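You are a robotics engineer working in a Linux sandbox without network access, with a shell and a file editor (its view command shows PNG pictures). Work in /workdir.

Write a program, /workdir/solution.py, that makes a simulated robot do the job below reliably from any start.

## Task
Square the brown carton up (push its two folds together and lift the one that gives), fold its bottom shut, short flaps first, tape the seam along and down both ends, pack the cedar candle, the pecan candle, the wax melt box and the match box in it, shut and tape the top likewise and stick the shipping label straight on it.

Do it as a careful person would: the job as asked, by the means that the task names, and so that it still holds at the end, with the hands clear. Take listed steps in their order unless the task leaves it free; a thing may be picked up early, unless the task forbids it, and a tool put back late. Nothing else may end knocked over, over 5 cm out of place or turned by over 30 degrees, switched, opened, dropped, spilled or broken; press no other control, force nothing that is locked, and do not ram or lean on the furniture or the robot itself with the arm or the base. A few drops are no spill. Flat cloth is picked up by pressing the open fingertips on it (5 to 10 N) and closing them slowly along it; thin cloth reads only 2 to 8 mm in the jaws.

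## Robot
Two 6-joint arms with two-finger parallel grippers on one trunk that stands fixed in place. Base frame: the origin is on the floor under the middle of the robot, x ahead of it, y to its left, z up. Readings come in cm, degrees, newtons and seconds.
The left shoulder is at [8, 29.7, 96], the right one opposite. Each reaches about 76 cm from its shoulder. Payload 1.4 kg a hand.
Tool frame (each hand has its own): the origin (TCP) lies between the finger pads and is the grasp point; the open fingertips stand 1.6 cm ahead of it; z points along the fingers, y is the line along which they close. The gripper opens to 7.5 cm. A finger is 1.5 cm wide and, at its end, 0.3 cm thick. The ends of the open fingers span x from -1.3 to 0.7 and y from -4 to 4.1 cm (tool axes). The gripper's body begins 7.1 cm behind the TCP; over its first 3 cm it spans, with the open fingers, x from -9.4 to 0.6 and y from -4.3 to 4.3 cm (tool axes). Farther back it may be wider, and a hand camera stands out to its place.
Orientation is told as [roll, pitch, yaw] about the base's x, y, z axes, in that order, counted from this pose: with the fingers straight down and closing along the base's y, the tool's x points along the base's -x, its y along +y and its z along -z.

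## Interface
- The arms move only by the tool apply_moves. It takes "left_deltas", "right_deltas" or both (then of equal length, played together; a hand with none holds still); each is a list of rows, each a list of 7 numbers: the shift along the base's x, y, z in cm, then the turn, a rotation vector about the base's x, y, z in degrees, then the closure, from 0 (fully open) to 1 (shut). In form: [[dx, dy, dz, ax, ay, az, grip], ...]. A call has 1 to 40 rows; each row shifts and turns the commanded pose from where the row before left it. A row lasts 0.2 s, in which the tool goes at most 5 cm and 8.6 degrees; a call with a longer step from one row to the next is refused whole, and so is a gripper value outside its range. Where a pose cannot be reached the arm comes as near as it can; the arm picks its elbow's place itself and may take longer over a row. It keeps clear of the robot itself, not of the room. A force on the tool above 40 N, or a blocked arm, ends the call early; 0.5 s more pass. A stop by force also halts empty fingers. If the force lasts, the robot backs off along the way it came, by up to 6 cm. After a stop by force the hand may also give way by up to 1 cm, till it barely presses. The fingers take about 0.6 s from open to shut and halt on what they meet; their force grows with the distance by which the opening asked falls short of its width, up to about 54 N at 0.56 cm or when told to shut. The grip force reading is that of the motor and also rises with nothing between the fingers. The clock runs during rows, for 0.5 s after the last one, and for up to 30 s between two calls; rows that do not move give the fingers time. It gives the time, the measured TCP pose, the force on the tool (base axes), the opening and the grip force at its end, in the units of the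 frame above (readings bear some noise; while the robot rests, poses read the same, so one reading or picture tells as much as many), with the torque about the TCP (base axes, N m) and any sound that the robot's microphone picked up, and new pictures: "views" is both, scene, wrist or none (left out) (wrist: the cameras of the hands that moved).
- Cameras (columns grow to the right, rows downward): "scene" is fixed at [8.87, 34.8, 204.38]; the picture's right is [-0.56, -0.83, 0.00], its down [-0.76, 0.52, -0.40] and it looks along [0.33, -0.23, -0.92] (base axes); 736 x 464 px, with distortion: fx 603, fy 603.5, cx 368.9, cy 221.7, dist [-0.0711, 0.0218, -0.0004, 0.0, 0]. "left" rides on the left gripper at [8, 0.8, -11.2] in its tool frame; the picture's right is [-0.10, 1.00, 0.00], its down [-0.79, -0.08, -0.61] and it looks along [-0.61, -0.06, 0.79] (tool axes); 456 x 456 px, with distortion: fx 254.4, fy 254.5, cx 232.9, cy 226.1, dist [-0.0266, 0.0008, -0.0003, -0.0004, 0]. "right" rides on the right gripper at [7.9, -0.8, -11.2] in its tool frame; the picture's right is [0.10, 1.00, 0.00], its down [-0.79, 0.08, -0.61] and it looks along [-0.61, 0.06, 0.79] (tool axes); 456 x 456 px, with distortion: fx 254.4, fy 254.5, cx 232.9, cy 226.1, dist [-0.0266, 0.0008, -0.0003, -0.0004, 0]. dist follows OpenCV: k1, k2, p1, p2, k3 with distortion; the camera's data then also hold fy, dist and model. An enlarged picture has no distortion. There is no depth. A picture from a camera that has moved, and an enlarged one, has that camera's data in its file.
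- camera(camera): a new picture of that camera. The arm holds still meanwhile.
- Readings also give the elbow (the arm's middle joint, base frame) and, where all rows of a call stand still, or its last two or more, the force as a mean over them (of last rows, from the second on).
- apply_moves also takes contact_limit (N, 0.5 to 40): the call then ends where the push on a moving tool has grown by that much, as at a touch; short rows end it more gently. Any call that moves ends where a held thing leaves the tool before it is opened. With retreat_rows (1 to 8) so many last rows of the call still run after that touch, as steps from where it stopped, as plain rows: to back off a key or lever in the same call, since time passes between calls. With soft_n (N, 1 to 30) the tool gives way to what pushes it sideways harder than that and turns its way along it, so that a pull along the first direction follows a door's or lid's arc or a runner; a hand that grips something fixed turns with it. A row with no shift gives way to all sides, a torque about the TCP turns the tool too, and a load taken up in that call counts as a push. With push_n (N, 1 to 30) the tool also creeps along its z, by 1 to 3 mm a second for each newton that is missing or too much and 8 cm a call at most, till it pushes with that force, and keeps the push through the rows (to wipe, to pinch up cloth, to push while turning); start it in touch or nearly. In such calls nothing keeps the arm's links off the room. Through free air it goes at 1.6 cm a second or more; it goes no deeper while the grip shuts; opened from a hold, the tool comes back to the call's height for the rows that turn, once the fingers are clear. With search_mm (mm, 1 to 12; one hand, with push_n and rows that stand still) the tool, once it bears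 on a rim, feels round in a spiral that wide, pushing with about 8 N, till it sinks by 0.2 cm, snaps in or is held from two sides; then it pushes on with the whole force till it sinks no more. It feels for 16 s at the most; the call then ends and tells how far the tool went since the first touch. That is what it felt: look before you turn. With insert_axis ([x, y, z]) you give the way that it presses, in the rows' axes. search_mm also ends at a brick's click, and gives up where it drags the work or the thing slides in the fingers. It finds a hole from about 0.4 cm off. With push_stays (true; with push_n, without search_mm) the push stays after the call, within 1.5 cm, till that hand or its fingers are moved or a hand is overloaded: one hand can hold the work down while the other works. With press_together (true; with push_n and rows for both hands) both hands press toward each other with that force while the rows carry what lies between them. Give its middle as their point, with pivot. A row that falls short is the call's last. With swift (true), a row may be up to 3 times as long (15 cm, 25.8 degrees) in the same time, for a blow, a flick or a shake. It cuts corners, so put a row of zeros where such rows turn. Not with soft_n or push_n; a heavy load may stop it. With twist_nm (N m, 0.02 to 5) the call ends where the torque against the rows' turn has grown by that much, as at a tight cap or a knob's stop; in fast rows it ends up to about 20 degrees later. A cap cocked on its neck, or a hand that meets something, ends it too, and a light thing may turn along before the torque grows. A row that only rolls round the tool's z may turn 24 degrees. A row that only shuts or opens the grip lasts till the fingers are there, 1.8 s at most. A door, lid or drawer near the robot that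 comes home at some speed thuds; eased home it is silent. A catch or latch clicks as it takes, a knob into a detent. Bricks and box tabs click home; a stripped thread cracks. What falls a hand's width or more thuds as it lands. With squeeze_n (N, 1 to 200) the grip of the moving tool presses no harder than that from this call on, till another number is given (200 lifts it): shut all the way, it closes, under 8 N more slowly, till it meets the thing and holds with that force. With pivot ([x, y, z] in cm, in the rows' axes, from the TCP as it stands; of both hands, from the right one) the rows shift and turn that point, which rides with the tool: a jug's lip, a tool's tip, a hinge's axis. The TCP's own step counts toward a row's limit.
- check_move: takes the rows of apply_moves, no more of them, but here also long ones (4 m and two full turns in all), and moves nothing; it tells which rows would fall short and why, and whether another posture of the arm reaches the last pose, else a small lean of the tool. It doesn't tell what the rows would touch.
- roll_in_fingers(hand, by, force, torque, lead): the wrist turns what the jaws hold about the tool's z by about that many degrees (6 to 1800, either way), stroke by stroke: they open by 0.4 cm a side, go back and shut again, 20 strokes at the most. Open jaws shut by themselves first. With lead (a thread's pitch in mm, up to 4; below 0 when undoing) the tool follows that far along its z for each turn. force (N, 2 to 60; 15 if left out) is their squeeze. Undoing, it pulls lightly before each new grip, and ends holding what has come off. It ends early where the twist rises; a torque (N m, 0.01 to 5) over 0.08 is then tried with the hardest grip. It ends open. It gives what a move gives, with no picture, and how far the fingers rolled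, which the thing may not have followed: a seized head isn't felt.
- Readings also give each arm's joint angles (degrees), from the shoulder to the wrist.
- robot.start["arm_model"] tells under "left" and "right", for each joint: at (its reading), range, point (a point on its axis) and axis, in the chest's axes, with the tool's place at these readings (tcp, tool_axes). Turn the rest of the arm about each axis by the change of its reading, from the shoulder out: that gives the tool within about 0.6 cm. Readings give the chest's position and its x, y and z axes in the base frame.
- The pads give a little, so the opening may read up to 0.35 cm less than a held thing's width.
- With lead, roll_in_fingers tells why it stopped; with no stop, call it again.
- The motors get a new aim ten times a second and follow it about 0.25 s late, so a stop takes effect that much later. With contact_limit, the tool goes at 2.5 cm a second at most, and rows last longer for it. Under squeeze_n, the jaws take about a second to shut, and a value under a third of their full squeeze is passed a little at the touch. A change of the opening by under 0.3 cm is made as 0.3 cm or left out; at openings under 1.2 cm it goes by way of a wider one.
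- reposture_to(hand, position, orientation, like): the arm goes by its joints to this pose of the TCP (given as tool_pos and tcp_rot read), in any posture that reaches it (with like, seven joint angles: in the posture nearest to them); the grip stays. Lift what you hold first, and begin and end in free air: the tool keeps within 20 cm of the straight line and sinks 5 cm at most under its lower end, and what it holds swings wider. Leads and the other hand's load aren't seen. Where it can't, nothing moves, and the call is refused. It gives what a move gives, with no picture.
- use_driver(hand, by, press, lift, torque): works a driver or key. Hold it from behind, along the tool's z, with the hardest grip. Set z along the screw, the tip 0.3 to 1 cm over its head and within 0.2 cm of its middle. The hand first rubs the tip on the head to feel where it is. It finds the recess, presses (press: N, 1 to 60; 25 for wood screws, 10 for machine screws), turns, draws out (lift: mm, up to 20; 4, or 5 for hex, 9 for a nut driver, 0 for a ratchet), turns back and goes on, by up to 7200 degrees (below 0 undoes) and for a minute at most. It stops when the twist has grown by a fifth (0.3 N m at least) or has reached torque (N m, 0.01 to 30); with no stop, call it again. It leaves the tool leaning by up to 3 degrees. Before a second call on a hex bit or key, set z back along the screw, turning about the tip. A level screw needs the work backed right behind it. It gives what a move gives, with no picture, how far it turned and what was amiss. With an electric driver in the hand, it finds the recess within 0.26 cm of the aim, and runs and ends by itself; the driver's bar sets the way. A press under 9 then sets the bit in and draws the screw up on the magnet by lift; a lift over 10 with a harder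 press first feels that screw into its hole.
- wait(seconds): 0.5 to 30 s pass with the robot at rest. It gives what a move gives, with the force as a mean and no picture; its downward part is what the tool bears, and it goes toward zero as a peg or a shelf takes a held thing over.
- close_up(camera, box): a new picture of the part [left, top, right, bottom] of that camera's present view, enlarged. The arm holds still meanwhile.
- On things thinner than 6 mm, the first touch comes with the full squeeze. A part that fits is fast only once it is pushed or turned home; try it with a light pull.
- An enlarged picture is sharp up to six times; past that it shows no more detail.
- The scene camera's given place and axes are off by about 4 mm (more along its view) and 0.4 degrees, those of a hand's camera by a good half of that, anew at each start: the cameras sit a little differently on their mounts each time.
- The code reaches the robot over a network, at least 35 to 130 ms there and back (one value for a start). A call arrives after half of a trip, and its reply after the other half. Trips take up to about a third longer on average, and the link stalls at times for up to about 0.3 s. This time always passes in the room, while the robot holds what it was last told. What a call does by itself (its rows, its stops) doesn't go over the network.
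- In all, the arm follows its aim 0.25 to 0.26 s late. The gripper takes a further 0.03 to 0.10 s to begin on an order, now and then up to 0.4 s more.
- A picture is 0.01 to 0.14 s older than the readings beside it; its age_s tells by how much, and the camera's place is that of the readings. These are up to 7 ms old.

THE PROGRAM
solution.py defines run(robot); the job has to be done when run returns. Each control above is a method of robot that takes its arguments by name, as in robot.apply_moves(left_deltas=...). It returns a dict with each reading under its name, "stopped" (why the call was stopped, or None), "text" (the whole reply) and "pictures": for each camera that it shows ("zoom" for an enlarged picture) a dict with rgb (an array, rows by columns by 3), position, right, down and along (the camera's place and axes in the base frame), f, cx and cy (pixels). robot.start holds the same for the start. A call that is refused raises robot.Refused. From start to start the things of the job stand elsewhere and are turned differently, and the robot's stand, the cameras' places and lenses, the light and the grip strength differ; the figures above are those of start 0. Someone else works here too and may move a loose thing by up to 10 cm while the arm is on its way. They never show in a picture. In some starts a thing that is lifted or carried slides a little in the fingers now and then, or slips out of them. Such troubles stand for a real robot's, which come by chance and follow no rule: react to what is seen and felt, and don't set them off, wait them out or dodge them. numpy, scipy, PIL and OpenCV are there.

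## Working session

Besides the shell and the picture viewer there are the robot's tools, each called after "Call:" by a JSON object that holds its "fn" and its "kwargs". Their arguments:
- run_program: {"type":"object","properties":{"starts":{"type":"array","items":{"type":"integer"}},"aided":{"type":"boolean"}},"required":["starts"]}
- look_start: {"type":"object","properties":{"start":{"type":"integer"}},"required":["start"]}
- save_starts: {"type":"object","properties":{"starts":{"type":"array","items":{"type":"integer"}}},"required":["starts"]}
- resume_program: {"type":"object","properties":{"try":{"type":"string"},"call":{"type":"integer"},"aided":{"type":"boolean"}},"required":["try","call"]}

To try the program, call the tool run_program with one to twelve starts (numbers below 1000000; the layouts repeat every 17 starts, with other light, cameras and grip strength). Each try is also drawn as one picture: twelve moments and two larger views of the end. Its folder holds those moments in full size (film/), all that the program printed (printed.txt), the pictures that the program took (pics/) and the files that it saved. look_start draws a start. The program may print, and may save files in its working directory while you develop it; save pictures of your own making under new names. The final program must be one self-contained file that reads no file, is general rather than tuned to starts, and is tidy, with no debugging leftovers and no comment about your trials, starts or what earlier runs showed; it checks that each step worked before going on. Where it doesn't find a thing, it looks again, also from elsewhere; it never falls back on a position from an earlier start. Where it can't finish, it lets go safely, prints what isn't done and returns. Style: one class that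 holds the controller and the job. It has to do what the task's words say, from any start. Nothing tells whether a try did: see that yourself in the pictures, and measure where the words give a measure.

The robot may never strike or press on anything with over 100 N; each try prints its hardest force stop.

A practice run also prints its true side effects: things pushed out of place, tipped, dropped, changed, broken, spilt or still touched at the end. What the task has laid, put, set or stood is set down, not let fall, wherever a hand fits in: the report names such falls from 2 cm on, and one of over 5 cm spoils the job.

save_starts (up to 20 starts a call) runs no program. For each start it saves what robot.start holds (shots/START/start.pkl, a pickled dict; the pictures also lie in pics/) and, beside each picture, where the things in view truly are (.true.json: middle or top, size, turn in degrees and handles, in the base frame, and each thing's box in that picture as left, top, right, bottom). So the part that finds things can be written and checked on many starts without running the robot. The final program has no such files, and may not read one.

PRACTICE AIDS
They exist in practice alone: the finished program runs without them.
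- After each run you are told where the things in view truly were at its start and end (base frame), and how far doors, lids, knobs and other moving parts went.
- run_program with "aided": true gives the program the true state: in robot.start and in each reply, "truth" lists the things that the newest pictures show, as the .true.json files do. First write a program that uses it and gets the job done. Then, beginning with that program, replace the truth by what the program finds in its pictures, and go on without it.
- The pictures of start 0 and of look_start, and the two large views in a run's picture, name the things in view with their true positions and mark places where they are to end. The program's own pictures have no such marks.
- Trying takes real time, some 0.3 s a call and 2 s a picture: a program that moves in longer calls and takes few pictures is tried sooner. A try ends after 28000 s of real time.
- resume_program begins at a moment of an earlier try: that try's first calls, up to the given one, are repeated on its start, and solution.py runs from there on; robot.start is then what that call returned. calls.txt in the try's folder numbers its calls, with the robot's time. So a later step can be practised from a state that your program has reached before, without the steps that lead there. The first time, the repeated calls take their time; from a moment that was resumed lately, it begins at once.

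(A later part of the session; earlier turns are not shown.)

```bash
cd /workdir && cat src/p1_ctl.py
```

```text
class Packer:
    """The controller of the two arms, and the job."""

    def __init__(self, robot):
        self.robot = robot
        self.reply = robot.start
        self.errors = {hand: 0 * ARM_ERRORS for hand in SIDE}
        self.scene, self.scene_fix = robot.start['pictures']['scene'], np.eye(4)
        self.aim = {hand: self.read(hand) for hand in SIDE}
        self.sent, self.unsure = dict(self.aim), set()
        self.lenses = {hand: moved_picture(robot.start['pictures'][hand], inverse(self.read(hand))) for hand in SIDE}
        self.weight = {hand: NO_WEIGHT for hand in SIDE}
        self.closure = {hand: 0. for hand in SIDE}
        self.load = {hand: NO_LOAD for hand in SIDE}
        self.world = {'robot': (pose((5.5, 0, 75.3)), vec(13.5, 42.5, 15)),
                      'mast': (pose((-4, 0, 150)), vec(7, 7, 62)),
                      **{hand + ' shoulder': (pose(arm_base(hand) + X), vec(5, 5, 4.5)) for hand in SIDE},
                      'table': (pose((70, 0, TABLE - 20)), vec(50, 120, 20))}
        self.carton, self.folds, self.angle, self.card = None, {}, FLAT, CARD_TINT
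        self.items, self.packed, self.strips = {}, {}, set()
        self.packing = self.gun = self.gun_home = self.label = self.label_hold = None
        self.held = self.grip = self.lost_at = None
        self.setbacks, self.random = 0, np.random.default_rng(0)

    # ---- readings

    def call(self, name, **arguments):
        reply = getattr(self.robot, name)(**arguments)
        if 'left_tool_pos' in reply:
            self.reply = reply
        return reply

    def read(self, hand):
        turn = Rotation.from_euler('xyz', self.reply[hand + '_tcp_rot'], degrees=True).as_matrix()
        return pose(self.reply[hand + '_tool_pos'], turn @ DOWN)

    def measured(self, hand):
        return true_pose(hand, self.read(hand), self.errors[hand])

    def joints(self, hand, M, give=0.):
        errors = self.errors[hand]
        return solve_joints(hand, M)[0], solve_joints(hand, inverse(base_error(hand, errors)) @ M, errors[:6], give)[1]

    def lag(self, hand, point=FINGERTIP):
        """How far this point of the tool has come to rest short of its aim."""
        return apply(self.aim[hand], point) - apply(self.measured(hand), point)

    def tip(self, hand):
        return apply(self.measured(hand), FINGERTIP)

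    def gap(self, hand):
        return self.reply[hand + '_finger_gap']

    def force(self, hand):
        return np.array(self.reply[hand + '_wrist_force'], float)

    def place_carton(self, K, folds=None, angle=None):
        """Notes the carton's pose, and such of its flaps' angles and its walls' angle as have changed."""
        self.carton, self.folds, self.angle = K, {**self.folds, **(folds or {})}, angle or self.angle
        self.world.update(carton_plates(K, self.folds, self.angle))

    def place_item(self, name, M):
        self.items[name], self.world['item ' + name] = M, (M, ITEMS[name][2] / 2)

    # ---- moving

    def bearing(self, hand, M):
        """The command that brings the hand to M, given the arm's errors and the weight of what it holds."""
        weight, centre = self.weight[hand]
        return read_pose(hand, loaded(hand, M, weight * Z, apply(M, centre)) if weight else M, self.errors[hand])

    def follow(self, paths, gaps=None, step=2.5, turn=6., hold=1, **options):
        """Takes the hands through their waypoints in step with each other. False if the robot stopped short."""
        for hand, gap in (gaps or {}).items():
            self.closure[hand] = float(np.clip(1 - gap / 7.5, 0, 1))
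        paths = {hand: [self.aim[hand], *paths.get(hand, [self.aim[hand]])] for hand in {**paths, **(gaps or {})}}
        rows = in_step(paths, step, turn)
        self.aim.update({hand: poses[-1] for hand, poses in rows.items()})
        rows = {hand: [self.sent[hand]] + [self.bearing(hand, M) for M in poses[1:]] for hand, poses in rows.items()}
        rows = in_step(rows, min(1.5 * step, 4.9), min(1.5 * turn, 8.5))
        rows = {hand: poses + poses[-1:] * hold for hand, poses in rows.items()}
        for first in range(0, max(map(len, rows.values())) - 1, 40):
            part = {hand: poses[first:first + 41] for hand, poses in rows.items()}
            deltas = {hand + '_deltas': [np.r_[B[:3, 3] - A[:3, 3], rotvec(B[:3, :3] @ A[:3, :3].T),
                                               self.closure[hand]].tolist() for A, B in zip(poses, poses[1:])]
                      for hand, poses in part.items()}
            reply = self.call('apply_moves', **deltas, **options)
            short = {key.split()[0]: int(re.search(r'\d+', text).group()) for key, text in reply.items() if 'out of reach' in key}
            for hand, poses in part.items():
                self.sent[hand] = self.read(hand) if reply['stopped'] else poses[min(short.values(), default=-1) - (hand in short)]
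                if reply['stopped'] or short:
                    self.aim[hand] = self.measured(hand)
                    self.unsure.add(hand)
            self.check_hold()
            if reply['stopped'] or short:
                return False
        return True

    def settle(self, hand):
        """After a call that ended early the commanded pose is known only roughly: sets it anew, in free air."""
        if hand in self.unsure:
            M = self.sent[hand]
            turn = Rotation.from_matrix(M[:3, :3] @ DOWN).as_euler('xyz', degrees=True)
            with contextlib.suppress(self.robot.Refused):
                if not self.call('reposture_to', hand=hand, position=M[:3, 3].tolist(), orientation=turn.tolist())['stopped']:
                    self.unsure.remove(hand)
        return True

    def check_hold(self):
        name = self.held
        if name and self.gap('left') < (ITEMS[name][2][1] if name in ITEMS else HANDLE_WIDTH) - 1.2 and not self.dry:
            self.let_go()
            self.lost_at = np.r_[self.tip('left')[:2], TRAY]
            raise RuntimeError(f'the {name} slipped out of the fingers')

    def let_go(self):
        self.held, self.load['left'], self.weight['left'] = None, NO_LOAD, NO_WEIGHT

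    def move(self, hand, *poses, gap=None, **options):
        return self.follow({hand: poses or [self.aim[hand]]}, None if gap is None else {hand: gap}, **options)

    def reach(self, hand, M, step=1.):
        """Takes the hand to M, leading it by what it trails."""
        self.move(hand, shifted(M, self.lag(hand).clip(-.8, .8)), step=step)
        for _ in range(2):
            off = apply(M, FINGERTIP) - self.tip(hand)
            if np.linalg.norm(off) > .2:
                self.move(hand, shifted(self.aim[hand], off.clip(-.7, .7)), step=step)

    def balls(self, hand, q, gap=None):
        gap = self.gap(hand) if gap is None else gap
        return arm_balls(hand, q, np.vstack([hand_balls(hand, gap), self.load[hand]]))

    def clearances(self, hand, q, gap=None, skip=()):
        """For each of these joint angles: how near the arm comes to each known thing, and to the other arm."""
        balls = self.balls(hand, q, gap)
        near = [box_gap(balls, box) for name, box in self.world.items() if not name.startswith(tuple(skip))]
        if 'arm' not in skip:
            other = OTHER[hand]
            near.append(arm_gap(balls, self.balls(other, solve_joints(other, self.aim[other])[0])))
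        return np.stack(near, -1)

    def clear_of(self, points, skip=('table', 'carton')):
        """How near these points, or balls, come to the other things."""
        balls = np.c_[points, 0 * points[:, 0]][:, :4]
        return min(box_gap(balls, box) for name, box in self.world.items() if not name.startswith(skip))

    def room(self, hand, poses, gap=None, skip=('arm',)):
        """The least room along a path in cm, where four degrees from a joint's limit count as one."""
        q, margin = self.joints(hand, densified(poses))
        leap = np.abs(np.diff(q, axis=0)).max(initial=0)
        return min(margin.min() / 4, margin.min() - 3, (60 - leap) / 4, self.clearances(hand, q, gap, skip).min())

    def rooms(self, hand, paths, gap, skip=(), touched=None, give=0):
        """For many paths of equal length: the least room along each, and the arm's balls at each of their poses.

        Touched lists a box for each pose, which only the fingers may meet. Give: degrees that the wrist needs to press.
        """
        q, margin = self.joints(hand, np.asarray(paths), give)
        balls = self.balls(hand, q, gap)
        room = np.minimum(margin.min(1), 70 - np.abs(np.diff(q, axis=1)).max((1, 2), initial=0)) / 4
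        room = np.minimum(room, self.joints(hand, np.asarray(paths))[1].min(1) - 3)
        live = room > -2
        for name, box in self.world.items():
            if not name.startswith(tuple(skip)):
                room[live] = np.minimum(room[live], box_gap(balls[live], box).min(1, initial=9))
        for k, box in enumerate(touched or ()):
            room[live] = np.minimum(room[live], .8 + box_gap(balls[live, k, TIP_BALLS:], box))
        return room, balls

    def way_out(self, hand, M, gap, skip=()):
        """The pose in free air to which a short straight way leads from M, away from all that is near."""
        ways = np.array([*(unit(vec(*v)) for v in itertools.product((-1, 0, 1), (-1, 0, 1), (0, 1)) if any(v)), -M[:3, 2]])
        lengths = np.array([0, .7, 1.5, 2.5, 4, 6, 8.5])
        poses = np.array([[shifted(M, way * length) for length in lengths] for way in ways])
        q, margin = self.joints(hand, poses)
        near = np.minimum(self.clearances(hand, q, gap, skip), FREE_AIR)
        loss = (np.minimum(near[:, :1], 1.5) - near).clip(0).max(-1) + (min(3, margin[0, 0]) - margin).clip(0)
        score = near.min(-1) - 3 * np.maximum.accumulate(loss, axis=1) - .06 * lengths
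        return poses[np.unravel_index(score.argmax(), score.shape)]

    def plan(self, hand, first, last, gap, skip, detour):
        """Tool poses that lead from the first to the last clear of everything, by way of random waypoints if need be."""
        ends = solve_joints(hand, np.array([first, last]))[0]
        tight, weight = self.clearances(hand, ends, gap, skip), vec(3, 3, 2, 1.3, 1.3, .8)
        leg = lambda a, b: np.linspace(a, b, 2 + int(np.linalg.norm((b - a) * weight) / 6))[1:]

        def free(q):
            gone = np.linalg.norm((q[:, None] - ends) * weight, axis=-1)
            return (self.clearances(hand, q, gap, skip) >= np.minimum(wanted, (tight - .3 + .02 * gone[..., None]).min(1))).all(-1)

        for wanted, count in ((3, 60), (2.5, 150), (1.5, 300), (1, 500)):
            vias = ends[0] + (ends[1] - ends[0]) * self.random.uniform(-.2, 1.2, (count, 1)).clip(0, 1)
            vias += self.random.normal(size=(count, 6)) * self.random.uniform(10, 60, (count, 1)) / weight
            vias = vias.clip(JOINT_LOW + 8, JOINT_HIGH - 8)
            nodes, sound = np.vstack([ends, vias[free(vias)]]), set()
            cost = np.linalg.norm((nodes[:, None] - nodes) * weight, axis=-1) ** (1 if wanted == 3 else 2)
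            cost[0, 1] *= not detour
            for _ in range(count):
                before, route = dijkstra(cost, indices=0, return_predecessors=True)[1], [1]
                if before[1] < 0:
                    break
                while route[0]:
                    route.insert(0, before[route[0]])
                legs = {(a, b): leg(nodes[a], nodes[b]) for a, b in zip(route, route[1:])}
                for (a, b), q in legs.items():
                    if (a, b) in sound or (free(q[::5]).all() and free(q).all()):
                        sound.add((a, b))
                    else:
                        cost[a, b] = cost[b, a] = 0
                if sound >= set(legs):
                    return list(arm_frames(hand, np.vstack(list(legs.values())))[0])
        raise RuntimeError(f'no free way for the {hand} hand')

    def travel(self, hand, goal, gap=None, skip=()):
        """Takes the hand out into free air, through it, and in to the goal."""
        if self.joints(hand, goal)[1] < 0:
            raise RuntimeError(f'the {hand} hand cannot reach its next place')
        widest = max(self.gap(hand), gap or 0)
        for detour in range(3):
            first, last = self.way_out(hand, self.aim[hand], self.gap(hand), skip), self.way_out(hand, goal, widest, skip)
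            way, kept = self.plan(hand, first, last, widest, skip, detour), [first]
            for here, after in zip(way, way[1:]):
                if steps_between(kept[-1], after, 4, 8) > 1:
                    kept.append(here)
            if ((np.allclose(first, self.aim[hand]) or self.move(hand, first, step=1.5, hold=0)) and self.settle(hand)
                    and self.move(hand, *kept[1:], last, gap=gap, step=4, turn=8)
                    and (np.allclose(last, goal) or self.move(hand, goal, step=1.5))):
                return
        raise RuntimeError(f'the {hand} hand is held up on its way')

    def park(self, hand, target=None):
        """Takes the hand out of the other one's way, to where the arm hides little of the target from the scene camera."""
        target = vec(45, 0, TABLE + 5) if target is None else target
        places = [(swing, out, z) for swing in (20, 40, 60, 80, 100) for out, z in ((22, 101), (30, 104))]
        poses = np.array([pose(arm_base(hand) * (1, 1, 0) + rot(Z, SIDE[hand] * swing) @ (out, 0, z), leaning(SIDE[hand] * swing, 20))
                          for swing, out, z in places])
        points = grid(pose(target), np.linspace(-15, 15, 7), np.linspace(-20, 20, 9))
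        hides = [hidden(self.scene['position'], points, balls + (0, 0, 0, 1)).mean()
                 for balls in self.balls(hand, solve_joints(hand, poses)[0])]
        goal = poses[np.argmin(np.array(hides) + np.linspace(0, .06, len(poses)))]
        if np.linalg.norm(self.aim[hand][:3, 3] - goal[:3, 3]) > 2:
            self.travel(hand, goal)
```

```bash
cd /workdir && cat src/p2_see.py
```

```text
    # ---- looking

    def placed(self, camera, picture):
        """The picture with its camera where it truly is, and with the balls that cover the robot."""
        fix = self.scene_fix if camera == 'scene' else camera_error(camera, self.read(camera), self.errors[camera])
        balls = np.vstack([self.balls(hand, solve_joints(hand, self.measured(hand))[0]) for hand in SIDE])
        return {**moved_picture(picture, fix), 'balls': balls}

    def picture(self, camera, points=None):
        """A new picture; with points, enlarged to the part round them."""
        if points is None:
            return self.placed(camera, self.call('camera', camera=camera)['pictures'][camera])
        whole = self.placed(camera, self.scene if camera == 'scene' else self.lens(camera))
        pixels, size = project(whole, points), np.array(whole['rgb'].shape[1::-1]) - 1
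        low, high = pixels.min(0).clip(0, size - 80), pixels.max(0).clip(80, size)
        box = [int(value) for value in (*low, *np.maximum(high, low + 80))]
        return self.placed(camera, self.call('close_up', camera=camera, box=box)['pictures']['zoom'])

    def lens(self, hand):
        """A picture's data for this hand's camera at the pose that it reads now."""
        return moved_picture(self.lenses[hand], self.read(hand))

    def lookouts(self, hand, target, distance, steep=.65):
        """Poses with room from which the hand's camera has the target in the free part of its picture."""
        turns = self.random.uniform((-50, -65, -110), (50, 5, 110), (400, 3))
        R = Rotation.from_euler('XY', turns[:, :2], degrees=True).as_matrix() @ DOWN @ [spun(a)[:3, :3] for a in turns[:, 2]]
        poses = np.array([pose(target - r @ (CAMERA + distance * SIGHT), r) for r in R if r[2] @ SIGHT < -steep])
        q, margin = self.joints(hand, poses)
        free = (margin > 10) & (self.clearances(hand, q).min(-1) > FREE_AIR)
        return poses[free], q[free]

    def look_over(self, hand, target, distance=30):
        """Takes the hand to where it looks steeply down on the target."""
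        for farther in (0, 6, 12):
            poses, q = self.lookouts(hand, target, distance + farther)
            if len(poses):
                way = np.abs(q - solve_joints(hand, self.aim[hand])[0]).max(1)
                return self.travel(hand, poses[np.argmin(poses[:, 2, :3] @ SIGHT + way / 600)])
        raise RuntimeError(f'the {hand} hand has no room to look')

    def look_at_carton(self, flaps=(), doubt=1.5, hands=(), bent=1.):
        """Fits the carton's place, its walls' angle and these flaps' angles to new pictures. Gives how well they fit.

        Doubt: by how many cm it may have moved. Bent: by how many degrees its walls may have.
        """
        K, folds = self.carton, self.folds
        points = plate_points(carton_plates(K, folds, self.angle))
        pictures = [self.picture('scene', box_corners(pose(points.mean(0)), np.ptp(points, axis=0) / 2 + 2 + doubt))]
        if shown(pictures[0], points).mean() < .7:
            hands = [hand for hand in SIDE if shown(self.placed(hand, self.lens(hand)), points).mean() > .25]
        pictures += [self.picture(hand) for hand in hands]

        def state(p):
            changed = {**folds, **dict(zip(flaps, p[4:]))}
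            upright = 0 if abs(K[2, 2]) > .7 else WIDTH / 2 * (sin(p[3]) - sin(self.angle))
            return pose((p[0], p[1], upright), np.eye(3)) @ turned(K, K[:3, 3], Z, p[2]), changed, p[3]

        guess = vec(0, 0, 0, self.angle, *(folds.get(flap, 0) for flap in flaps))
        spread = vec(1.5, 1.5, 5, bent, *[12] * len(flaps))

        def fit(start):
            views = lambda p: card_views(pictures, plate_points(carton_plates(*state(p))))
            boxes = lambda p: list(carton_plates(*state(p)).values())
            p, edges = fit_boxes(views(start), boxes, start, spread, (4, 2, .8), self.random)
            return p, edges, outline_match(views(p), boxes(p))

        shift = likeliest_shift(pictures[0], card_likeness(pictures[0], self.card), points, doubt)
        p, edges, match = max(fit(guess), fit(np.r_[shift, guess[3:]]), key=lambda found: sum(found[1:]))
        if flaps:
            unfolded = fit(np.r_[p[:4], guess[4:] - 44])
            self.log_('flap', [p[4], unfolded[0][4]], [10 * edges, 10 * unfolded[1]])
            p, edges, match = unfolded if unfolded[1] > edges + .02 else (p, edges, match)
        self.place_carton(*state(p))
        self.seen_(match, len(pictures))
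        return match

    def carton_moved(self, **options):
        """Looks at the carton again, farther round if need be. True if it is not where it was."""
        before, angle = self.carton, self.angle
        if self.look_at_carton(**options) < GOOD_FIT:
            self.place_carton(before, angle=angle)
            if self.look_at_carton(**{**options, 'doubt': 12}) < POOR_FIT:
                self.place_carton(before, angle=angle)
                raise RuntimeError('the carton is lost from sight')
        return apart(before, self.carton) > 1.2

    def till_still(self, **options):
        """Yields anew for as long as the carton is afterwards found to have been moved."""
        for _ in range(4):
            yield
            if not self.carton_moved(**options):
                return
        raise RuntimeError('the carton does not stay in its place')

    def find_carton(self):
        """Finds the flat carton in the scene camera's picture, or else in those of the hands."""
        for camera in ('scene', *SIDE):
            if camera in SIDE:
                self.look_over(camera, vec(42, 0, TABLE), 48)
            flat, score = flat_carton(self.picture(camera))
            if score > .45:
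                self.place_carton(lying(flat, FLAT))
                if self.look_at_carton(hands=[camera] * (camera in SIDE), bent=.2) > GOOD_FIT:
                    return
            if camera in SIDE:
                self.park(camera)
        raise RuntimeError('the flat carton is not to be seen')

    def sight_of_carton(self, camera):
        """What a new picture shows of the carton: the hand's reading, the picture as read, and points on edges in it."""
        plates = carton_plates(self.carton, None, FLAT)
        points, boxes = plate_points(plates), list(plates.values())
        picture = self.picture(camera, box_corners(pose(points.mean(0)), np.ptp(points, axis=0) / 2 + 3) if camera == 'scene' else None)
        pivot = picture['position'] if camera == 'scene' else self.measured(camera)[:3, 3]
        build = lambda p: [(inverse(nudge(p, pivot)) @ M, half) for M, half in boxes]
        spread = (.5, .5, .5, .5, .5, .5) if camera == 'scene' else (1, 1, 1, 3.5, 3.5, 3.5)
        p, quality = fit_boxes(card_views([picture], points), build, np.zeros(6), spread, (6, 2.5, 1, .5), self.random, .7)
        numbers, local, normals, _ = visible_edges(picture, build(p), .7)
        if quality < .45 or len(numbers) < 60:
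            return None
        return (camera, camera in SIDE and self.read(camera), picture, on_boxes(boxes, numbers, local),
                project(picture, on_boxes(build(p), numbers, local)), normals)

    def calibrate(self):
        """Looks at the flat carton from several postures, and works out the arms' errors and the cameras'."""
        K = self.carton
        sights = [self.sight_of_carton('scene')]
        for hand in SIDE:
            poses, q = map(np.concatenate, zip(*(self.lookouts(hand, apply(K, (along * SIDE[hand], 0, 0)), distance)
                                                 for along, distance in ((7, 30), (0, 36), (7, 38)))))
            if len(poses) < 6:
                raise RuntimeError(f'the {hand} hand has no room to look at the carton')
            q = q / (15, 15, 20, 25, 35, 70)
            chosen = [np.linalg.norm(q - np.median(q, axis=0), axis=1).argmin()]
            while len(chosen) < 6:
                chosen.append(np.linalg.norm(q[:, None] - q[chosen], axis=-1).min(1).argmax())
            for k in sorted(chosen, key=lambda k: q[k, 5]):
                self.travel(hand, poses[k], gap=0)
                sights.append(self.sight_of_carton(hand))
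            self.park(hand, K[:3, 3])
        sights = [sight for sight in sights if sight]
        p, misfits = solve_errors(sights, K[:3, 3])
        self.log_('calibration', p * 10, misfits)
        if min(sum(sight[0] == hand and misfit < 3.5 for sight, misfit in zip(sights, misfits)) for hand in SIDE) < 3:
            return False
        self.scene_fix = nudge(p[3:9], self.scene['position'])
        for hand, errors in zip(SIDE, p[9:].reshape(2, -1)):
            self.errors[hand], self.aim[hand] = errors, true_pose(hand, self.aim[hand], errors)
        self.place_carton(nudge(vec(p[0], p[1], 0, 0, 0, p[2]), K[:3, 3]) @ K)
        self.overviews = [moved_picture(picture, camera_error(camera, read, self.errors[camera]))
                          for camera, read, picture, *_ in sights if camera in SIDE]
        return True

    def find_bench(self):
        """Finds the table's near edge and the board that leans at its back."""
        xs, ys = np.arange(10, 90, .5), self.carton[1, 3] + np.arange(-35, 35, .5)
        points = grid(np.eye(4), xs, ys, TABLE)
        pictures = [self.picture('scene'), *self.overviews]
        visible = np.array([shown(picture, points) for picture in pictures])
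        red, blue, light = np.moveaxis([seen_at(picture, tint(picture), points) for picture in pictures], -1, 0)
        share = lambda found: (found & visible).sum(0) / np.maximum(visible.sum(0), 1)
        brown, white = share(red - blue > .28), share((red - blue < .28) & (light > 4.8))
        ahead = xs > self.carton[0, 3]
        rise = lambda profile: np.convolve(profile, np.repeat([1, -1], 5), 'same')
        self.edge = xs[np.where(ahead | (xs < 13), -9, rise((brown > .75).mean(1))).argmax()]
        foot = np.where(ahead & (xs < 86), rise((white > .5).mean(1)), -9).argmax()
        across = ys[cv2.blur(white[foot + 1:foot + 4].mean(0)[None], (5, 1))[0] > .5]
        if len(across) < 20:
            across = ys
        self.world['table'] = (pose((self.edge + 50, 0, TABLE - 20)), vec(50, 120, 20))
        self.world['board'] = (pose((xs[foot], (across[0] + across[-1]) / 2, TABLE), rot(Y, 35)) @ pose((0, 0, 16)),
                               vec(.3, np.ptp(across) / 2, 16))
        self.bench = vec((self.edge + xs[foot]) / 2, self.carton[1, 3], TABLE)

    def spot(self, picture, colour, shape, near, radius):
        """The place near a point at which the picture shows this shape in this colour, or None."""
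        found = [(misfit + .01 * far, M) for misfit, M in sightings(picture, colour, shape)
                 if misfit < .16 and (far := np.linalg.norm(M[:2, 3] - near[:2])) < radius]
        return min(found, key=lambda sight: sight[0])[1] if found else None

    def see_items(self, picture, names=tuple(ITEMS), radius=14):
        """Notes where the picture shows these things. Gives the names of those that it shows."""
        seen = []
        for name in names:
            colour, shape, size = ITEMS[name]
            near = self.items[name][:3, 3] if name in self.items else vec(self.bench[0], self.carton[1, 3] + 30, TRAY)
            M = self.spot(picture, colour, shape + TRAY * Z, near, radius if name in self.items else 30)
            if M is not None:
                was = heading(self.items.get(name, M)[:, 0])
                yaw = was + ('candle' not in name) * wrap(heading(M[:, 0]) - was, 180)
                self.place_item(name, pose((*M[:2, 3], TRAY + size[2] / 2), rot(Z, yaw)))
                seen.append(name)
        return seen

    def fit_gun(self, pictures, place, spread):
        """Of the poses that place makes of some parameters, the one that fits the gun's red parts, and how well it does."""
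        views = [(picture, colour_likeness(picture, 'red')) for picture in pictures]
        p, quality = fit_boxes(views, lambda p: [(place(p) @ M, half) for M, half in GUN_RED], np.zeros(len(spread)), spread,
                               (4, 1.5, .5), self.random, .5)
        return place(p), quality

    def see_gun(self, picture):
        """Notes where the picture shows the gun lying. False if it does not show it."""
        height = TABLE + GUN_HEIGHT
        hubs, handles = ([M[:3, 3] for misfit, M in sightings(picture, 'red', shape) if misfit < .25]
                         for shape in (disc(HUB_RADIUS, 0, 0, height + HUB[2]), block(13, 2.2, height - 1.1, height + 1.1)))
        span = (HUB - HANDLE) * (1, 1, 0)
        guesses = [pose((hub + handle) / 2 + height * Z) @ spun(heading(hub - handle) - heading(span)) @ pose(-(HUB + HANDLE) / 2 * (1, 1, 0))
                   for hub in hubs for handle in handles if abs(np.linalg.norm(hub - handle) - np.linalg.norm(span)) < 1.2]
        for guess in guesses[:3] + [self.gun] * (self.gun is not None):
            H, quality = self.fit_gun([picture], lambda p: guess @ pose((p[0], p[1], 0)) @ spun(p[2]), (1.5, 1.5, 8))
            self.log_('gun', H, quality * 10)
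            if quality > .65:
                self.place_gun(H)
                return True
        return False

    def see_label(self, picture):
        """Notes where the picture shows the label on its feeder. False if it does not show it."""
        near = vec(self.bench[0], self.carton[1, 3] - 28, 0) if self.label is None else self.label[:3, 3]
        M = self.spot(picture, 'white', block(LABEL_LENGTH, LABEL_WIDTH, LABEL_HEIGHT, LABEL_HEIGHT), near, 25)
        if M is not None:
            self.label = pose(M[:3, 3] + LABEL_HEIGHT * Z) @ spun(wrap(heading(M[:, 0]), 180))
            self.world['feeder'] = (self.label @ pose((1.4, 0, -3.75)), vec(7.2, 6, 3.75))
        return M is not None

    def see_cloth(self, picture):
        """Notes the heap of cloth beside the gun as something to keep clear of."""
        points = grid(np.eye(4), np.arange(15, 75.), np.arange(20, 100.), TABLE + 2)
        heap = points[(seen_at(picture, colour_masks(picture, 'teal')[2].astype(np.uint8), points) > 0) & shown(picture, points)]
        if len(heap) > 30:
            low, high = np.quantile(heap, (.01, .99), axis=0) + vec((0, 0, -2), (0, 8, 5))
            self.world['cloth'] = (pose((low + high) / 2), (high - low) / 2)

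    def seek(self, hand, see, places, what, distance=32):
        """Looks from above each of the places in turn till the thing is seen."""
        for place in places:
            self.look_over(hand, place, distance)
            if see(self.picture(hand)):
                return
        raise RuntimeError(f'the {what} is not to be seen')

    def get_bearings(self):
        """Finds the flat carton, and calibrates the arms on it."""
        self.world['unknown'] = (pose((70, 0, TABLE)), vec(50, 120, 8))
        for hand in SIDE:
            self.park(hand)
        self.find_carton()
        self.world['board'] = (pose((self.carton[0, 3] + REACH + 3, 0, TABLE), rot(Y, 35)) @ pose((0, 0, 16)), vec(.3, 40, 16))
        if not self.calibrate():
            raise RuntimeError('the hand cameras do not agree on the carton')

    def survey(self):
        """Finds the things round the carton."""
        self.find_bench()
        whole = self.picture('scene')
        self.card = card_colour(whole, plate_points(carton_plates(self.carton, None, FLAT)))
        for see in (self.see_items, self.see_gun, self.see_label):
            see(whole)
        beside = lambda *steps: [self.bench + (x, y, 3) for y in steps for x in (0, -6)]
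        known = lambda M: [] if M is None else [M[:3, 3]]
        self.seek('right', self.see_label, known(self.label) + beside(-28, -36), 'label', 28)
        self.park('right', self.bench)
        self.seek('left', lambda picture: self.see_cloth(picture) or self.see_gun(picture), known(self.gun) + beside(50, 58, 42), 'tape gun', 42)
        middle = [np.mean([M[:3, 3] for M in self.items.values()], 0)] * 2 if self.items else []
        self.seek('left', lambda picture: self.see_items(picture) and len(self.items) == len(ITEMS), middle + beside(30, 38), 'goods')
        middle = np.mean([M[:2, 3] for M in self.items.values()], 0)
        self.world['tray'] = (pose((*middle, TABLE + .6), self.items['wax melt box'][:3, :3]), vec(9.5, 8.5, .6))
        del self.world['unknown']
```

```bash
cd /workdir && cat src/p3_open.py src/p4_turn.py
```

```text
    # ---- squaring the carton up

    def best(self, options, score, what):
        """The option with the highest score, which is its room in cm."""
        room, choice = max(((score(option), k) for k, option in enumerate(options)))
        self.log_(what, options[choice], room)
        if room < -1.5:
            raise RuntimeError(f'no room to {what}')
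        return options[choice]

    def fold_pose(self, hand, flat, angle, along, outward, lean=None, standoff=0.):
        """The pose of a shut hand with the edge of its fingertips in the crease of its fold, the short walls at this angle."""
        if hand == 'left':
            point = (along, LENGTH / 2 + standoff + np.interp(angle, [0, 60], [.3, .7]), np.interp(angle, [80, 95], [0, .5]))
            usual = -np.clip(angle - 66, 32, 50)
        else:
            point, usual = (along, -LENGTH / 2 - WIDTH * cos(angle) - standoff - .3, WIDTH * sin(angle)), 15
        return tip_pose(apply(flat, point), leaning(heading(flat[:, 0]), outward, usual if lean is None else lean))

    def opening_place(self, flat):
        """Where the carton has room to be bent over, near where it lies."""
        def room(frame):
            clear = min(self.clear_of(plate_points(carton_plates(lying(frame, a), angle=a))) for a in (70, OVERBEND))
            hands = [self.room(hand, [self.fold_pose(hand, frame, angle, 0, 26 - 4 * SIDE[hand]) for angle in (90, 125)], 0,
                               ('arm', 'table', 'carton')) for hand in SIDE]
            return min(2.5, clear, *hands) - .03 * np.linalg.norm(frame[:2, 3] - (middle, 0))
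        middle = np.clip(44, self.edge + 11, self.bench[0] + 3)
        frames = [pose((middle + x, self.bench[1] + y, TABLE), rot(Z, yaw)) for x in (-3, 0, 3)
                  for y in (-5, -2, 1, 4) for yaw in (0, heading(flat[:, 0]) / 2)]
        return self.best(frames, room, 'open the carton')

    def fold_stances(self, flat):
        """Where along the folds the hands have room to meet them, and how far each of them leans outward and sideways."""
        def stances(along):
            def room(hand, stance):
                entry = self.fold_pose(hand, flat, 0, along, *stance, ENTRY_GAP)
                awkward = np.abs(vec(*stance) - (10, np.roll(FOLD_LEANS[hand], -self.setbacks)[0])).sum()
                return min(1.2, self.room(hand, [shifted(entry, 6 * Z), entry], 0, ('arm', 'table', 'carton'))) - .015 * awkward
            return {hand: max((room(hand, stance), stance) for stance in itertools.product((0, 10, 20, 30), FOLD_LEANS[hand]))
                    for hand in SIDE}

        along = self.best((-3, 0, 3), lambda along: min(stances(along).values())[0] - .05 * abs(along), 'reach the folds')
        self.log_('stances', [s[1] for s in stances(along).values()], [s[0] for s in stances(along).values()])
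        return along, {hand: stance[1] for hand, stance in stances(along).items()}

    def meet_folds(self):
        """Feels for the table beside each fold, raises the right fingertips to their crease, and pushes the carton against them."""
        at = lambda hand, standoff=ENTRY_GAP: self.fold_pose(hand, flat, 0, along, *stances[hand], standoff)
        if self.angle < 5:
            self.place_carton(lying(lying_frame(self.carton, self.angle), FLAT), angle=FLAT)
        for _ in self.till_still(hands=SIDE, bent=.2):
            flat = lying_frame(self.carton, self.angle)
            along, stances = self.fold_stances(flat)
            for hand in SIDE:
                self.travel(hand, shifted(at(hand), 7 * Z), gap=0)
        flat = lying_frame(self.carton, self.angle)
        across = flat[:3, 1]
        self.follow({hand: [shifted(at(hand), 3 * Z)] for hand in SIDE}, step=1.5)
        places = {hand: shifted(at(hand), self.lag(hand) * (1, 1, 0)) for hand in SIDE}
        self.follow({hand: [shifted(M, 3 * Z), shifted(M, -1.2 * Z)] for hand, M in places.items()}, step=.45, hold=2)
        floor = {hand: self.tip(hand)[2] - TABLE for hand in SIDE}
        crease = TABLE + floor['right'] + CARD + WIDTH * sin(self.angle) - .1 - .6 * sin(max(stances['right'][1], 0))
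        self.move('right', shifted(places['right'], (floor['right'] + .3) * Z), step=.5)
        for _ in range(8):
            missing = crease - self.tip('right')[2]
            if abs(missing) < .08:
                break
            self.move('right', shifted(self.aim['right'], .7 * missing * Z), step=.3)
        self.note_('raised', list(floor.values()), missing * 10)
        shift = (self.tip('right') - apply(at('right', 0), FINGERTIP)) @ across - WIDTH * (1 - cos(self.angle))
        flat = shifted(flat, shift * across)
        stand = shifted(at('left', 0), floor['left'] * Z)
        self.move('left', loaded('left', stand, -2 * across - 2 * Z), loaded('left', stand, -7 * across - 3 * Z), step=.5, hold=2)
        self.note_('met', shift, self.span())
        return flat, along, floor, stances

    def span(self):
        return np.linalg.norm(self.tip('left') - self.tip('right'))

    def raise_walls(self):
        """Pushes the folds together, lifts the right one, and takes the walls past upright."""
        flat, along, floor, stances = self.meet_folds()
        goal = self.opening_place(flat)

        def pushing(angle, push, slid=0., lift=0., drag=0., leant=1.):
            frame = blend(flat, goal, slid)
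            outward = {'left': np.interp(slid, [0, 1], [stances['left'][0], 22]),
                       'right': np.interp(angle, [15, 75], [stances['right'][0], 30])}
            left, right = (shifted(blend(self.fold_pose(hand, frame, angle, along, *stances[hand]),
                                         self.fold_pose(hand, frame, angle, along, outward[hand]), leant), floor[hand] * Z) for hand in SIDE)
            right = shifted(right, lift * Z)
            force = push * unit(apply(left, FINGERTIP) - apply(right, FINGERTIP))
            extra = drag * unit(goal[:3, 3] - flat[:3, 3]) - np.interp(angle, [75, 90], [6, 0]) * Z
            return loaded('left', left, extra - force * (1, 1, 0)), loaded('right', right, force)

        def run(*states, step=1., hold=1):
            return self.follow(dict(zip(SIDE, zip(*states))), step=step, turn=3, hold=hold)

        def opens():
            run(pushing(FLAT, 7, lift=.6, leant=0), pushing(FLAT, 7, lift=3, leant=.3), pushing(FLAT, 8, lift=5), step=.6)
            for push, lift in ((14, 5), (19, 3.5), (23, 2.5)):
                self.note_(push, self.span(), self.tip('right')[2] - TABLE)
                if not (self.gripped(35, 1.6) and run(pushing(FLAT, push, lift=lift), step=.6, hold=2) and self.gripped(34, 3)):
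                    break
                run(pushing(30, 14), pushing(45, 10), step=.7)
                self.log_('45', push, [self.span(), self.tip('right')[2] - TABLE])
                if self.gripped(32, 2.1) and self.tip('right')[2] > TABLE + 7:
                    return True
            return False

        if (self.gripped(LENGTH + WIDTH + .3, 1.2) and opens()
                and run(pushing(60, 7.5), pushing(75, 6), pushing(95, 5)) and self.gripped(24.5, 3)
                and run(pushing(95, 5, .05, drag=2), pushing(95, 5, 1, drag=2)) and self.gripped(24, 3.5)):
            run(pushing(110, 5, 1), pushing(124, 5, 1), hold=3)
            self.note_(124, self.span())
            run(pushing(110, 2, 1), pushing(95, 1, 1), pushing(80, 0, 1), step=1.5)
            self.place_carton(lying(goal, 80), angle=80)
        elif self.span() > 33:
            run(pushing(FLAT, 5, lift=4, leant=.3), pushing(FLAT, 3, lift=1, leant=0))
        else:
            self.follow({hand: [self.measured(hand)] for hand in SIDE}, step=1)
        aside = flat[:3, 1] * (.7 if self.span() > 33 else 3.5)
        self.follow({hand: [shifted(self.aim[hand], SIDE[hand] * aside * far + rise * Z) for far, rise in ((1, .7), (1.6, 7))] for hand in SIDE})

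    def see_lying(self):
        """Finds the carton lying on its front wall, at whatever angle its walls stand."""
        flat, found = lying_frame(self.carton, self.angle), []
        for angle in (self.angle, FLAT, 30, 60, 85):
            self.place_carton(lying(flat, angle), angle=angle)
            found.append((self.look_at_carton(doubt=12 if found else 4, bent=8), self.carton, self.angle))
            if found[0][0] > GOOD_FIT + .12:
                return
            for hand in SIDE:
                self.park(hand, flat[:3, 3])
        _, K, angle = max(found, key=lambda sight: sight[0])
        self.place_carton(K, angle=angle)

    def gripped(self, span, slack):
        """Whether the two hands' fingertips are so far apart."""
        return abs(self.span() - span) < slack

    def bend_over(self, farthest):
        """Presses on top of the lying carton and takes it over to the farthest angle."""
        angle, flat = self.angle, lying_frame(self.carton, self.angle)
        way, across = np.sign(farthest - angle), flat[:3, 1]

        def on_top(at, press, push=0., lift=0.):
            point = apply(flat, (0, 4 - LENGTH / 2 - WIDTH * cos(at), WIDTH * sin(at) + 2 * CARD + lift))
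            return loaded('right', tip_pose(point, leaning(heading(flat[:, 0]), 22, 0)), way * push * across - press * Z)

        self.travel('right', on_top(angle, 0, lift=4), gap=2)
        self.move('right', on_top(angle, 4, 1), step=1)
        self.move('right', *(on_top(at, np.interp(past, [-15, 0, 30, 60], [6, 9, 8, 6]), np.interp(past, [-15, 10, 40], [2.5, 3, 0]))
                             for at in np.linspace(angle, farthest, 8)[1:] for past in [way * (at - 90)]), step=1, hold=3)
        self.note_('bent')
        self.move('right', *(on_top(90 + part * (farthest - 90), 3 * part) for part in (.75, .5, .25, .1)),
                  on_top(90, 0, lift=4), step=1)
        self.place_carton(lying(flat, 88), angle=88)

    def square_up(self):
        """Opens the flat carton, and bends it so far over that it springs back square."""
        if self.angle < 50:
            self.raise_walls()
            self.see_lying()
        if self.angle < 50:
            raise RuntimeError('the carton does not open')
        farthest = 124
        for _ in range(4):
            if abs(self.angle - 90) < 2.5:
                return
            farthest = min(farthest + 1.5 * (90 - self.angle), 155) if self.angle < 90 else 72 - 1.5 * (self.angle - 90)
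            self.bend_over(farthest)
            self.look_at_carton(doubt=3, bent=6)
        if abs(self.angle - 90) > 6:
            raise RuntimeError('the carton does not stay square')

    # ---- turning the carton

    def pinch_pose(self, hand, K, hold, lean, swing, standoff=0.):
        """The pose of a shut hand that meets a wall with one corner of its fingertips, on the x axis of the hold."""
        side, axle = SIDE[hand], K @ hold
        R = rot(Z, heading(axle[:, 0]) - 90) @ rot(Y, -swing) @ rot(X, -side * lean) @ DOWN @ rot(Z, -side * PINCH_ROLL)
        return tip_pose(apply(axle, side * (pinch_span(hold) / 2 + standoff) * X), R)

    def pinch_path(self, hand, way, hold, style):
        """The hand's poses along the carton's way. Style: its lean off the wall, its swing at first and at last."""
        lean, first, last = style
        return [self.pinch_pose(hand, K, hold, lean, swing) for K, swing in zip(way, np.linspace(first, last, len(way)))]

    def pinch_style(self, hand, way, hold):
        """The most room that the hand has along the carton's way, and the style that gives it."""
        styles = np.array([(lean, first, first + more) for lean in (32, 40, 50) for first in range(-45, 76, 15) for more in (-30, 0, 30)])
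        ends = lambda style: [self.pinch_pose(hand, K, hold, style[0], swing, 3) for K, swing in zip(way[[0, -1]], style[1:])]
        paths = [[first, *self.pinch_path(hand, way, hold, style), last] for style in styles for first, last in [ends(style)]]
        room = np.minimum(self.rooms(hand, paths, 0, ['carton'], give=5)[0], 2)
        score = room - .01 * np.abs(styles[:, 1] - styles[:, 2]) - np.abs(styles - (40, 15, 15)) @ (.02, .002, .002)
        return room[score.argmax()], styles[score.argmax()]

    def carry(self, goal, holds, lift):
        """Takes the carton between two fingertips, on which it can turn, and sets it down at the goal.

        Holds: the poses in the carton's frame on whose x axis the fingertips may lie, the best one first.
        """
        corners = plate_corners(carton_plates(np.eye(4), self.folds))
        off = lambda hand, K, end, standoff: self.pinch_pose(hand, K, hold, style[hand][0], style[hand][end], standoff)
        found = lambda hold: {hand: self.pinch_style(hand, carry_path(self.carton, goal, corners, lift, 5), hold) for hand in SIDE}
        for _ in self.till_still():
            hold = holds[self.best(range(len(holds)), lambda k: min(.5, *(room for room, _ in found(holds[k]).values())) - .4 * k,
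                                   'hold the carton')]
            style = {hand: best for hand, (_, best) in found(hold).items()}
            self.log_('pinch', list(style.values()), [])
            for hand in SIDE:
                self.travel(hand, off(hand, self.carton, 1, 3), gap=0)
        K, push = self.carton, PINCH if self.strips else LIGHT_PINCH
        way, (axle, across) = carry_path(K, goal, corners, lift), (K @ hold)[:3, :2].T
        self.follow({hand: [off(hand, K, 1, 1)] for hand in SIDE}, step=1)
        lags = {hand: self.lag(hand) - axle * (self.lag(hand) @ axle) for hand in SIDE}
        for slack in (.12, .16, .2, .25, np.inf):
            paths = {hand: [loaded(hand, shifted(M, lags[hand]), -SIDE[hand] * push * (at @ hold)[:3, 0])
                            for at, M in zip(way, self.pinch_path(hand, way, hold, style[hand]))] for hand in SIDE}
            self.follow({hand: [shifted(off(hand, K, 1, 0), lags[hand]), paths[hand][0]] for hand in SIDE}, step=.8, hold=2)
            # Fingertips that do not face each other shear a carton that no tape holds square yet.
            skew = (self.tip('left') - self.tip('right')) @ across
            self.log_('skew', [], skew * 10)
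            if self.strips or abs(skew) < slack:
                break
            lags = {hand: lags[hand] - SIDE[hand] * np.clip(skew, -1, 1) * .4 * across for hand in SIDE}
            self.follow({hand: [shifted(off(hand, K, 1, standoff), lags[hand]) for standoff in (2, 1)] for hand in SIDE}, step=.8)
        self.note_('held', self.span())
        if self.gripped(pinch_span(hold), 1.2):
            for part in (slice(1, 4), slice(4, 7), slice(7, 10), slice(10, 12)):
                self.follow({hand: path[part] for hand, path in paths.items()}, step=1, turn=3, hold=1)
                self.note_(part.stop)
            self.follow({hand: [shifted(path[-1], -.4 * Z)] for hand, path in paths.items()}, step=.5, hold=2)
            self.note_('down')
            self.follow({hand: [off(hand, goal, 2, 3.5)] for hand in SIDE}, step=.8)
            self.place_carton(goal)
        else:
            self.follow({hand: [off(hand, K, 1, 3.5)] for hand in SIDE}, step=.8)

    def see_tumbled(self, before):
        """Finds the carton where it is thought to be, or else near there or where it was before, turned and tumbled."""
        expected, angle, found = self.carton, self.angle, []
        if self.look_at_carton(doubt=4, bent=4) > GOOD_FIT:
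            return
        self.place_carton(expected, angle=angle)
        self.clear_hands()
        ways_up = list(dict.fromkeys([quarters(expected), quarters(before), 0, 1, 2, 3]))
        for way_up, yaw, K in itertools.product(ways_up, (0, 60, -60), (expected, before)):
            guess = turned(K, K[:3, 3], Z, yaw) @ spun(90 * (way_up - quarters(K)), 0)
            self.place_carton(standing(guess, self.folds, angle), angle=angle)
            found.append((self.look_at_carton(doubt=10, bent=8) - .05 * ways_up.index(way_up), self.carton, self.angle))
            if found[-1][0] > GOOD_FIT + .07:
                break
        match, K, seen = max(found, key=lambda sight: sight[0])
        self.place_carton(K if match > POOR_FIT else expected, angle=seen if match > POOR_FIT else angle)
        if match <= POOR_FIT:
            raise RuntimeError('the carton is lost from sight')

    def stand_carton(self, goal, slack=2.5):
        """Brings the carton to this pose: a quarter turn at a time, and by sliding it. More exactly after a setback."""
        for moves in range(8):
            K, turns = self.carton, (quarters(goal) - quarters(self.carton)) % 4
            if turns == 2:
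                halfway = blend(K @ spun(180, 0), goal, .5)
                step = self.best([standing(shifted(halfway, (x, 0, 0)) @ spun(turn, 0), self.folds) for turn in (90, -90)
                                  for x in (-4, -2, 0, 2, 4)], self.carton_room, 'turn the carton over')
            elif turns:
                step = goal
            elif apart(K, goal) > (1.2 if self.setbacks and not moves and slack <= 2.5 else slack):
                step = blend(K, goal, 1 / steps_between(K, goal, 30, 45))
            else:
                return
            self.carry(step, turning_holds(K, step) if turns else sliding_holds(K), min(turns, 1))
            self.see_tumbled(K)
        raise RuntimeError('the carton does not come to stand in its place')

    def carton_room(self, K, folds=None):
        """How much room the carton has at this pose, from the things round it and from the table's edge."""
        points = plate_points(carton_plates(K, self.folds if folds is None else folds))
        return min(self.clear_of(points), points[:, 0].min() - self.edge + (4 if quarters(K) == 2 else 6))
```

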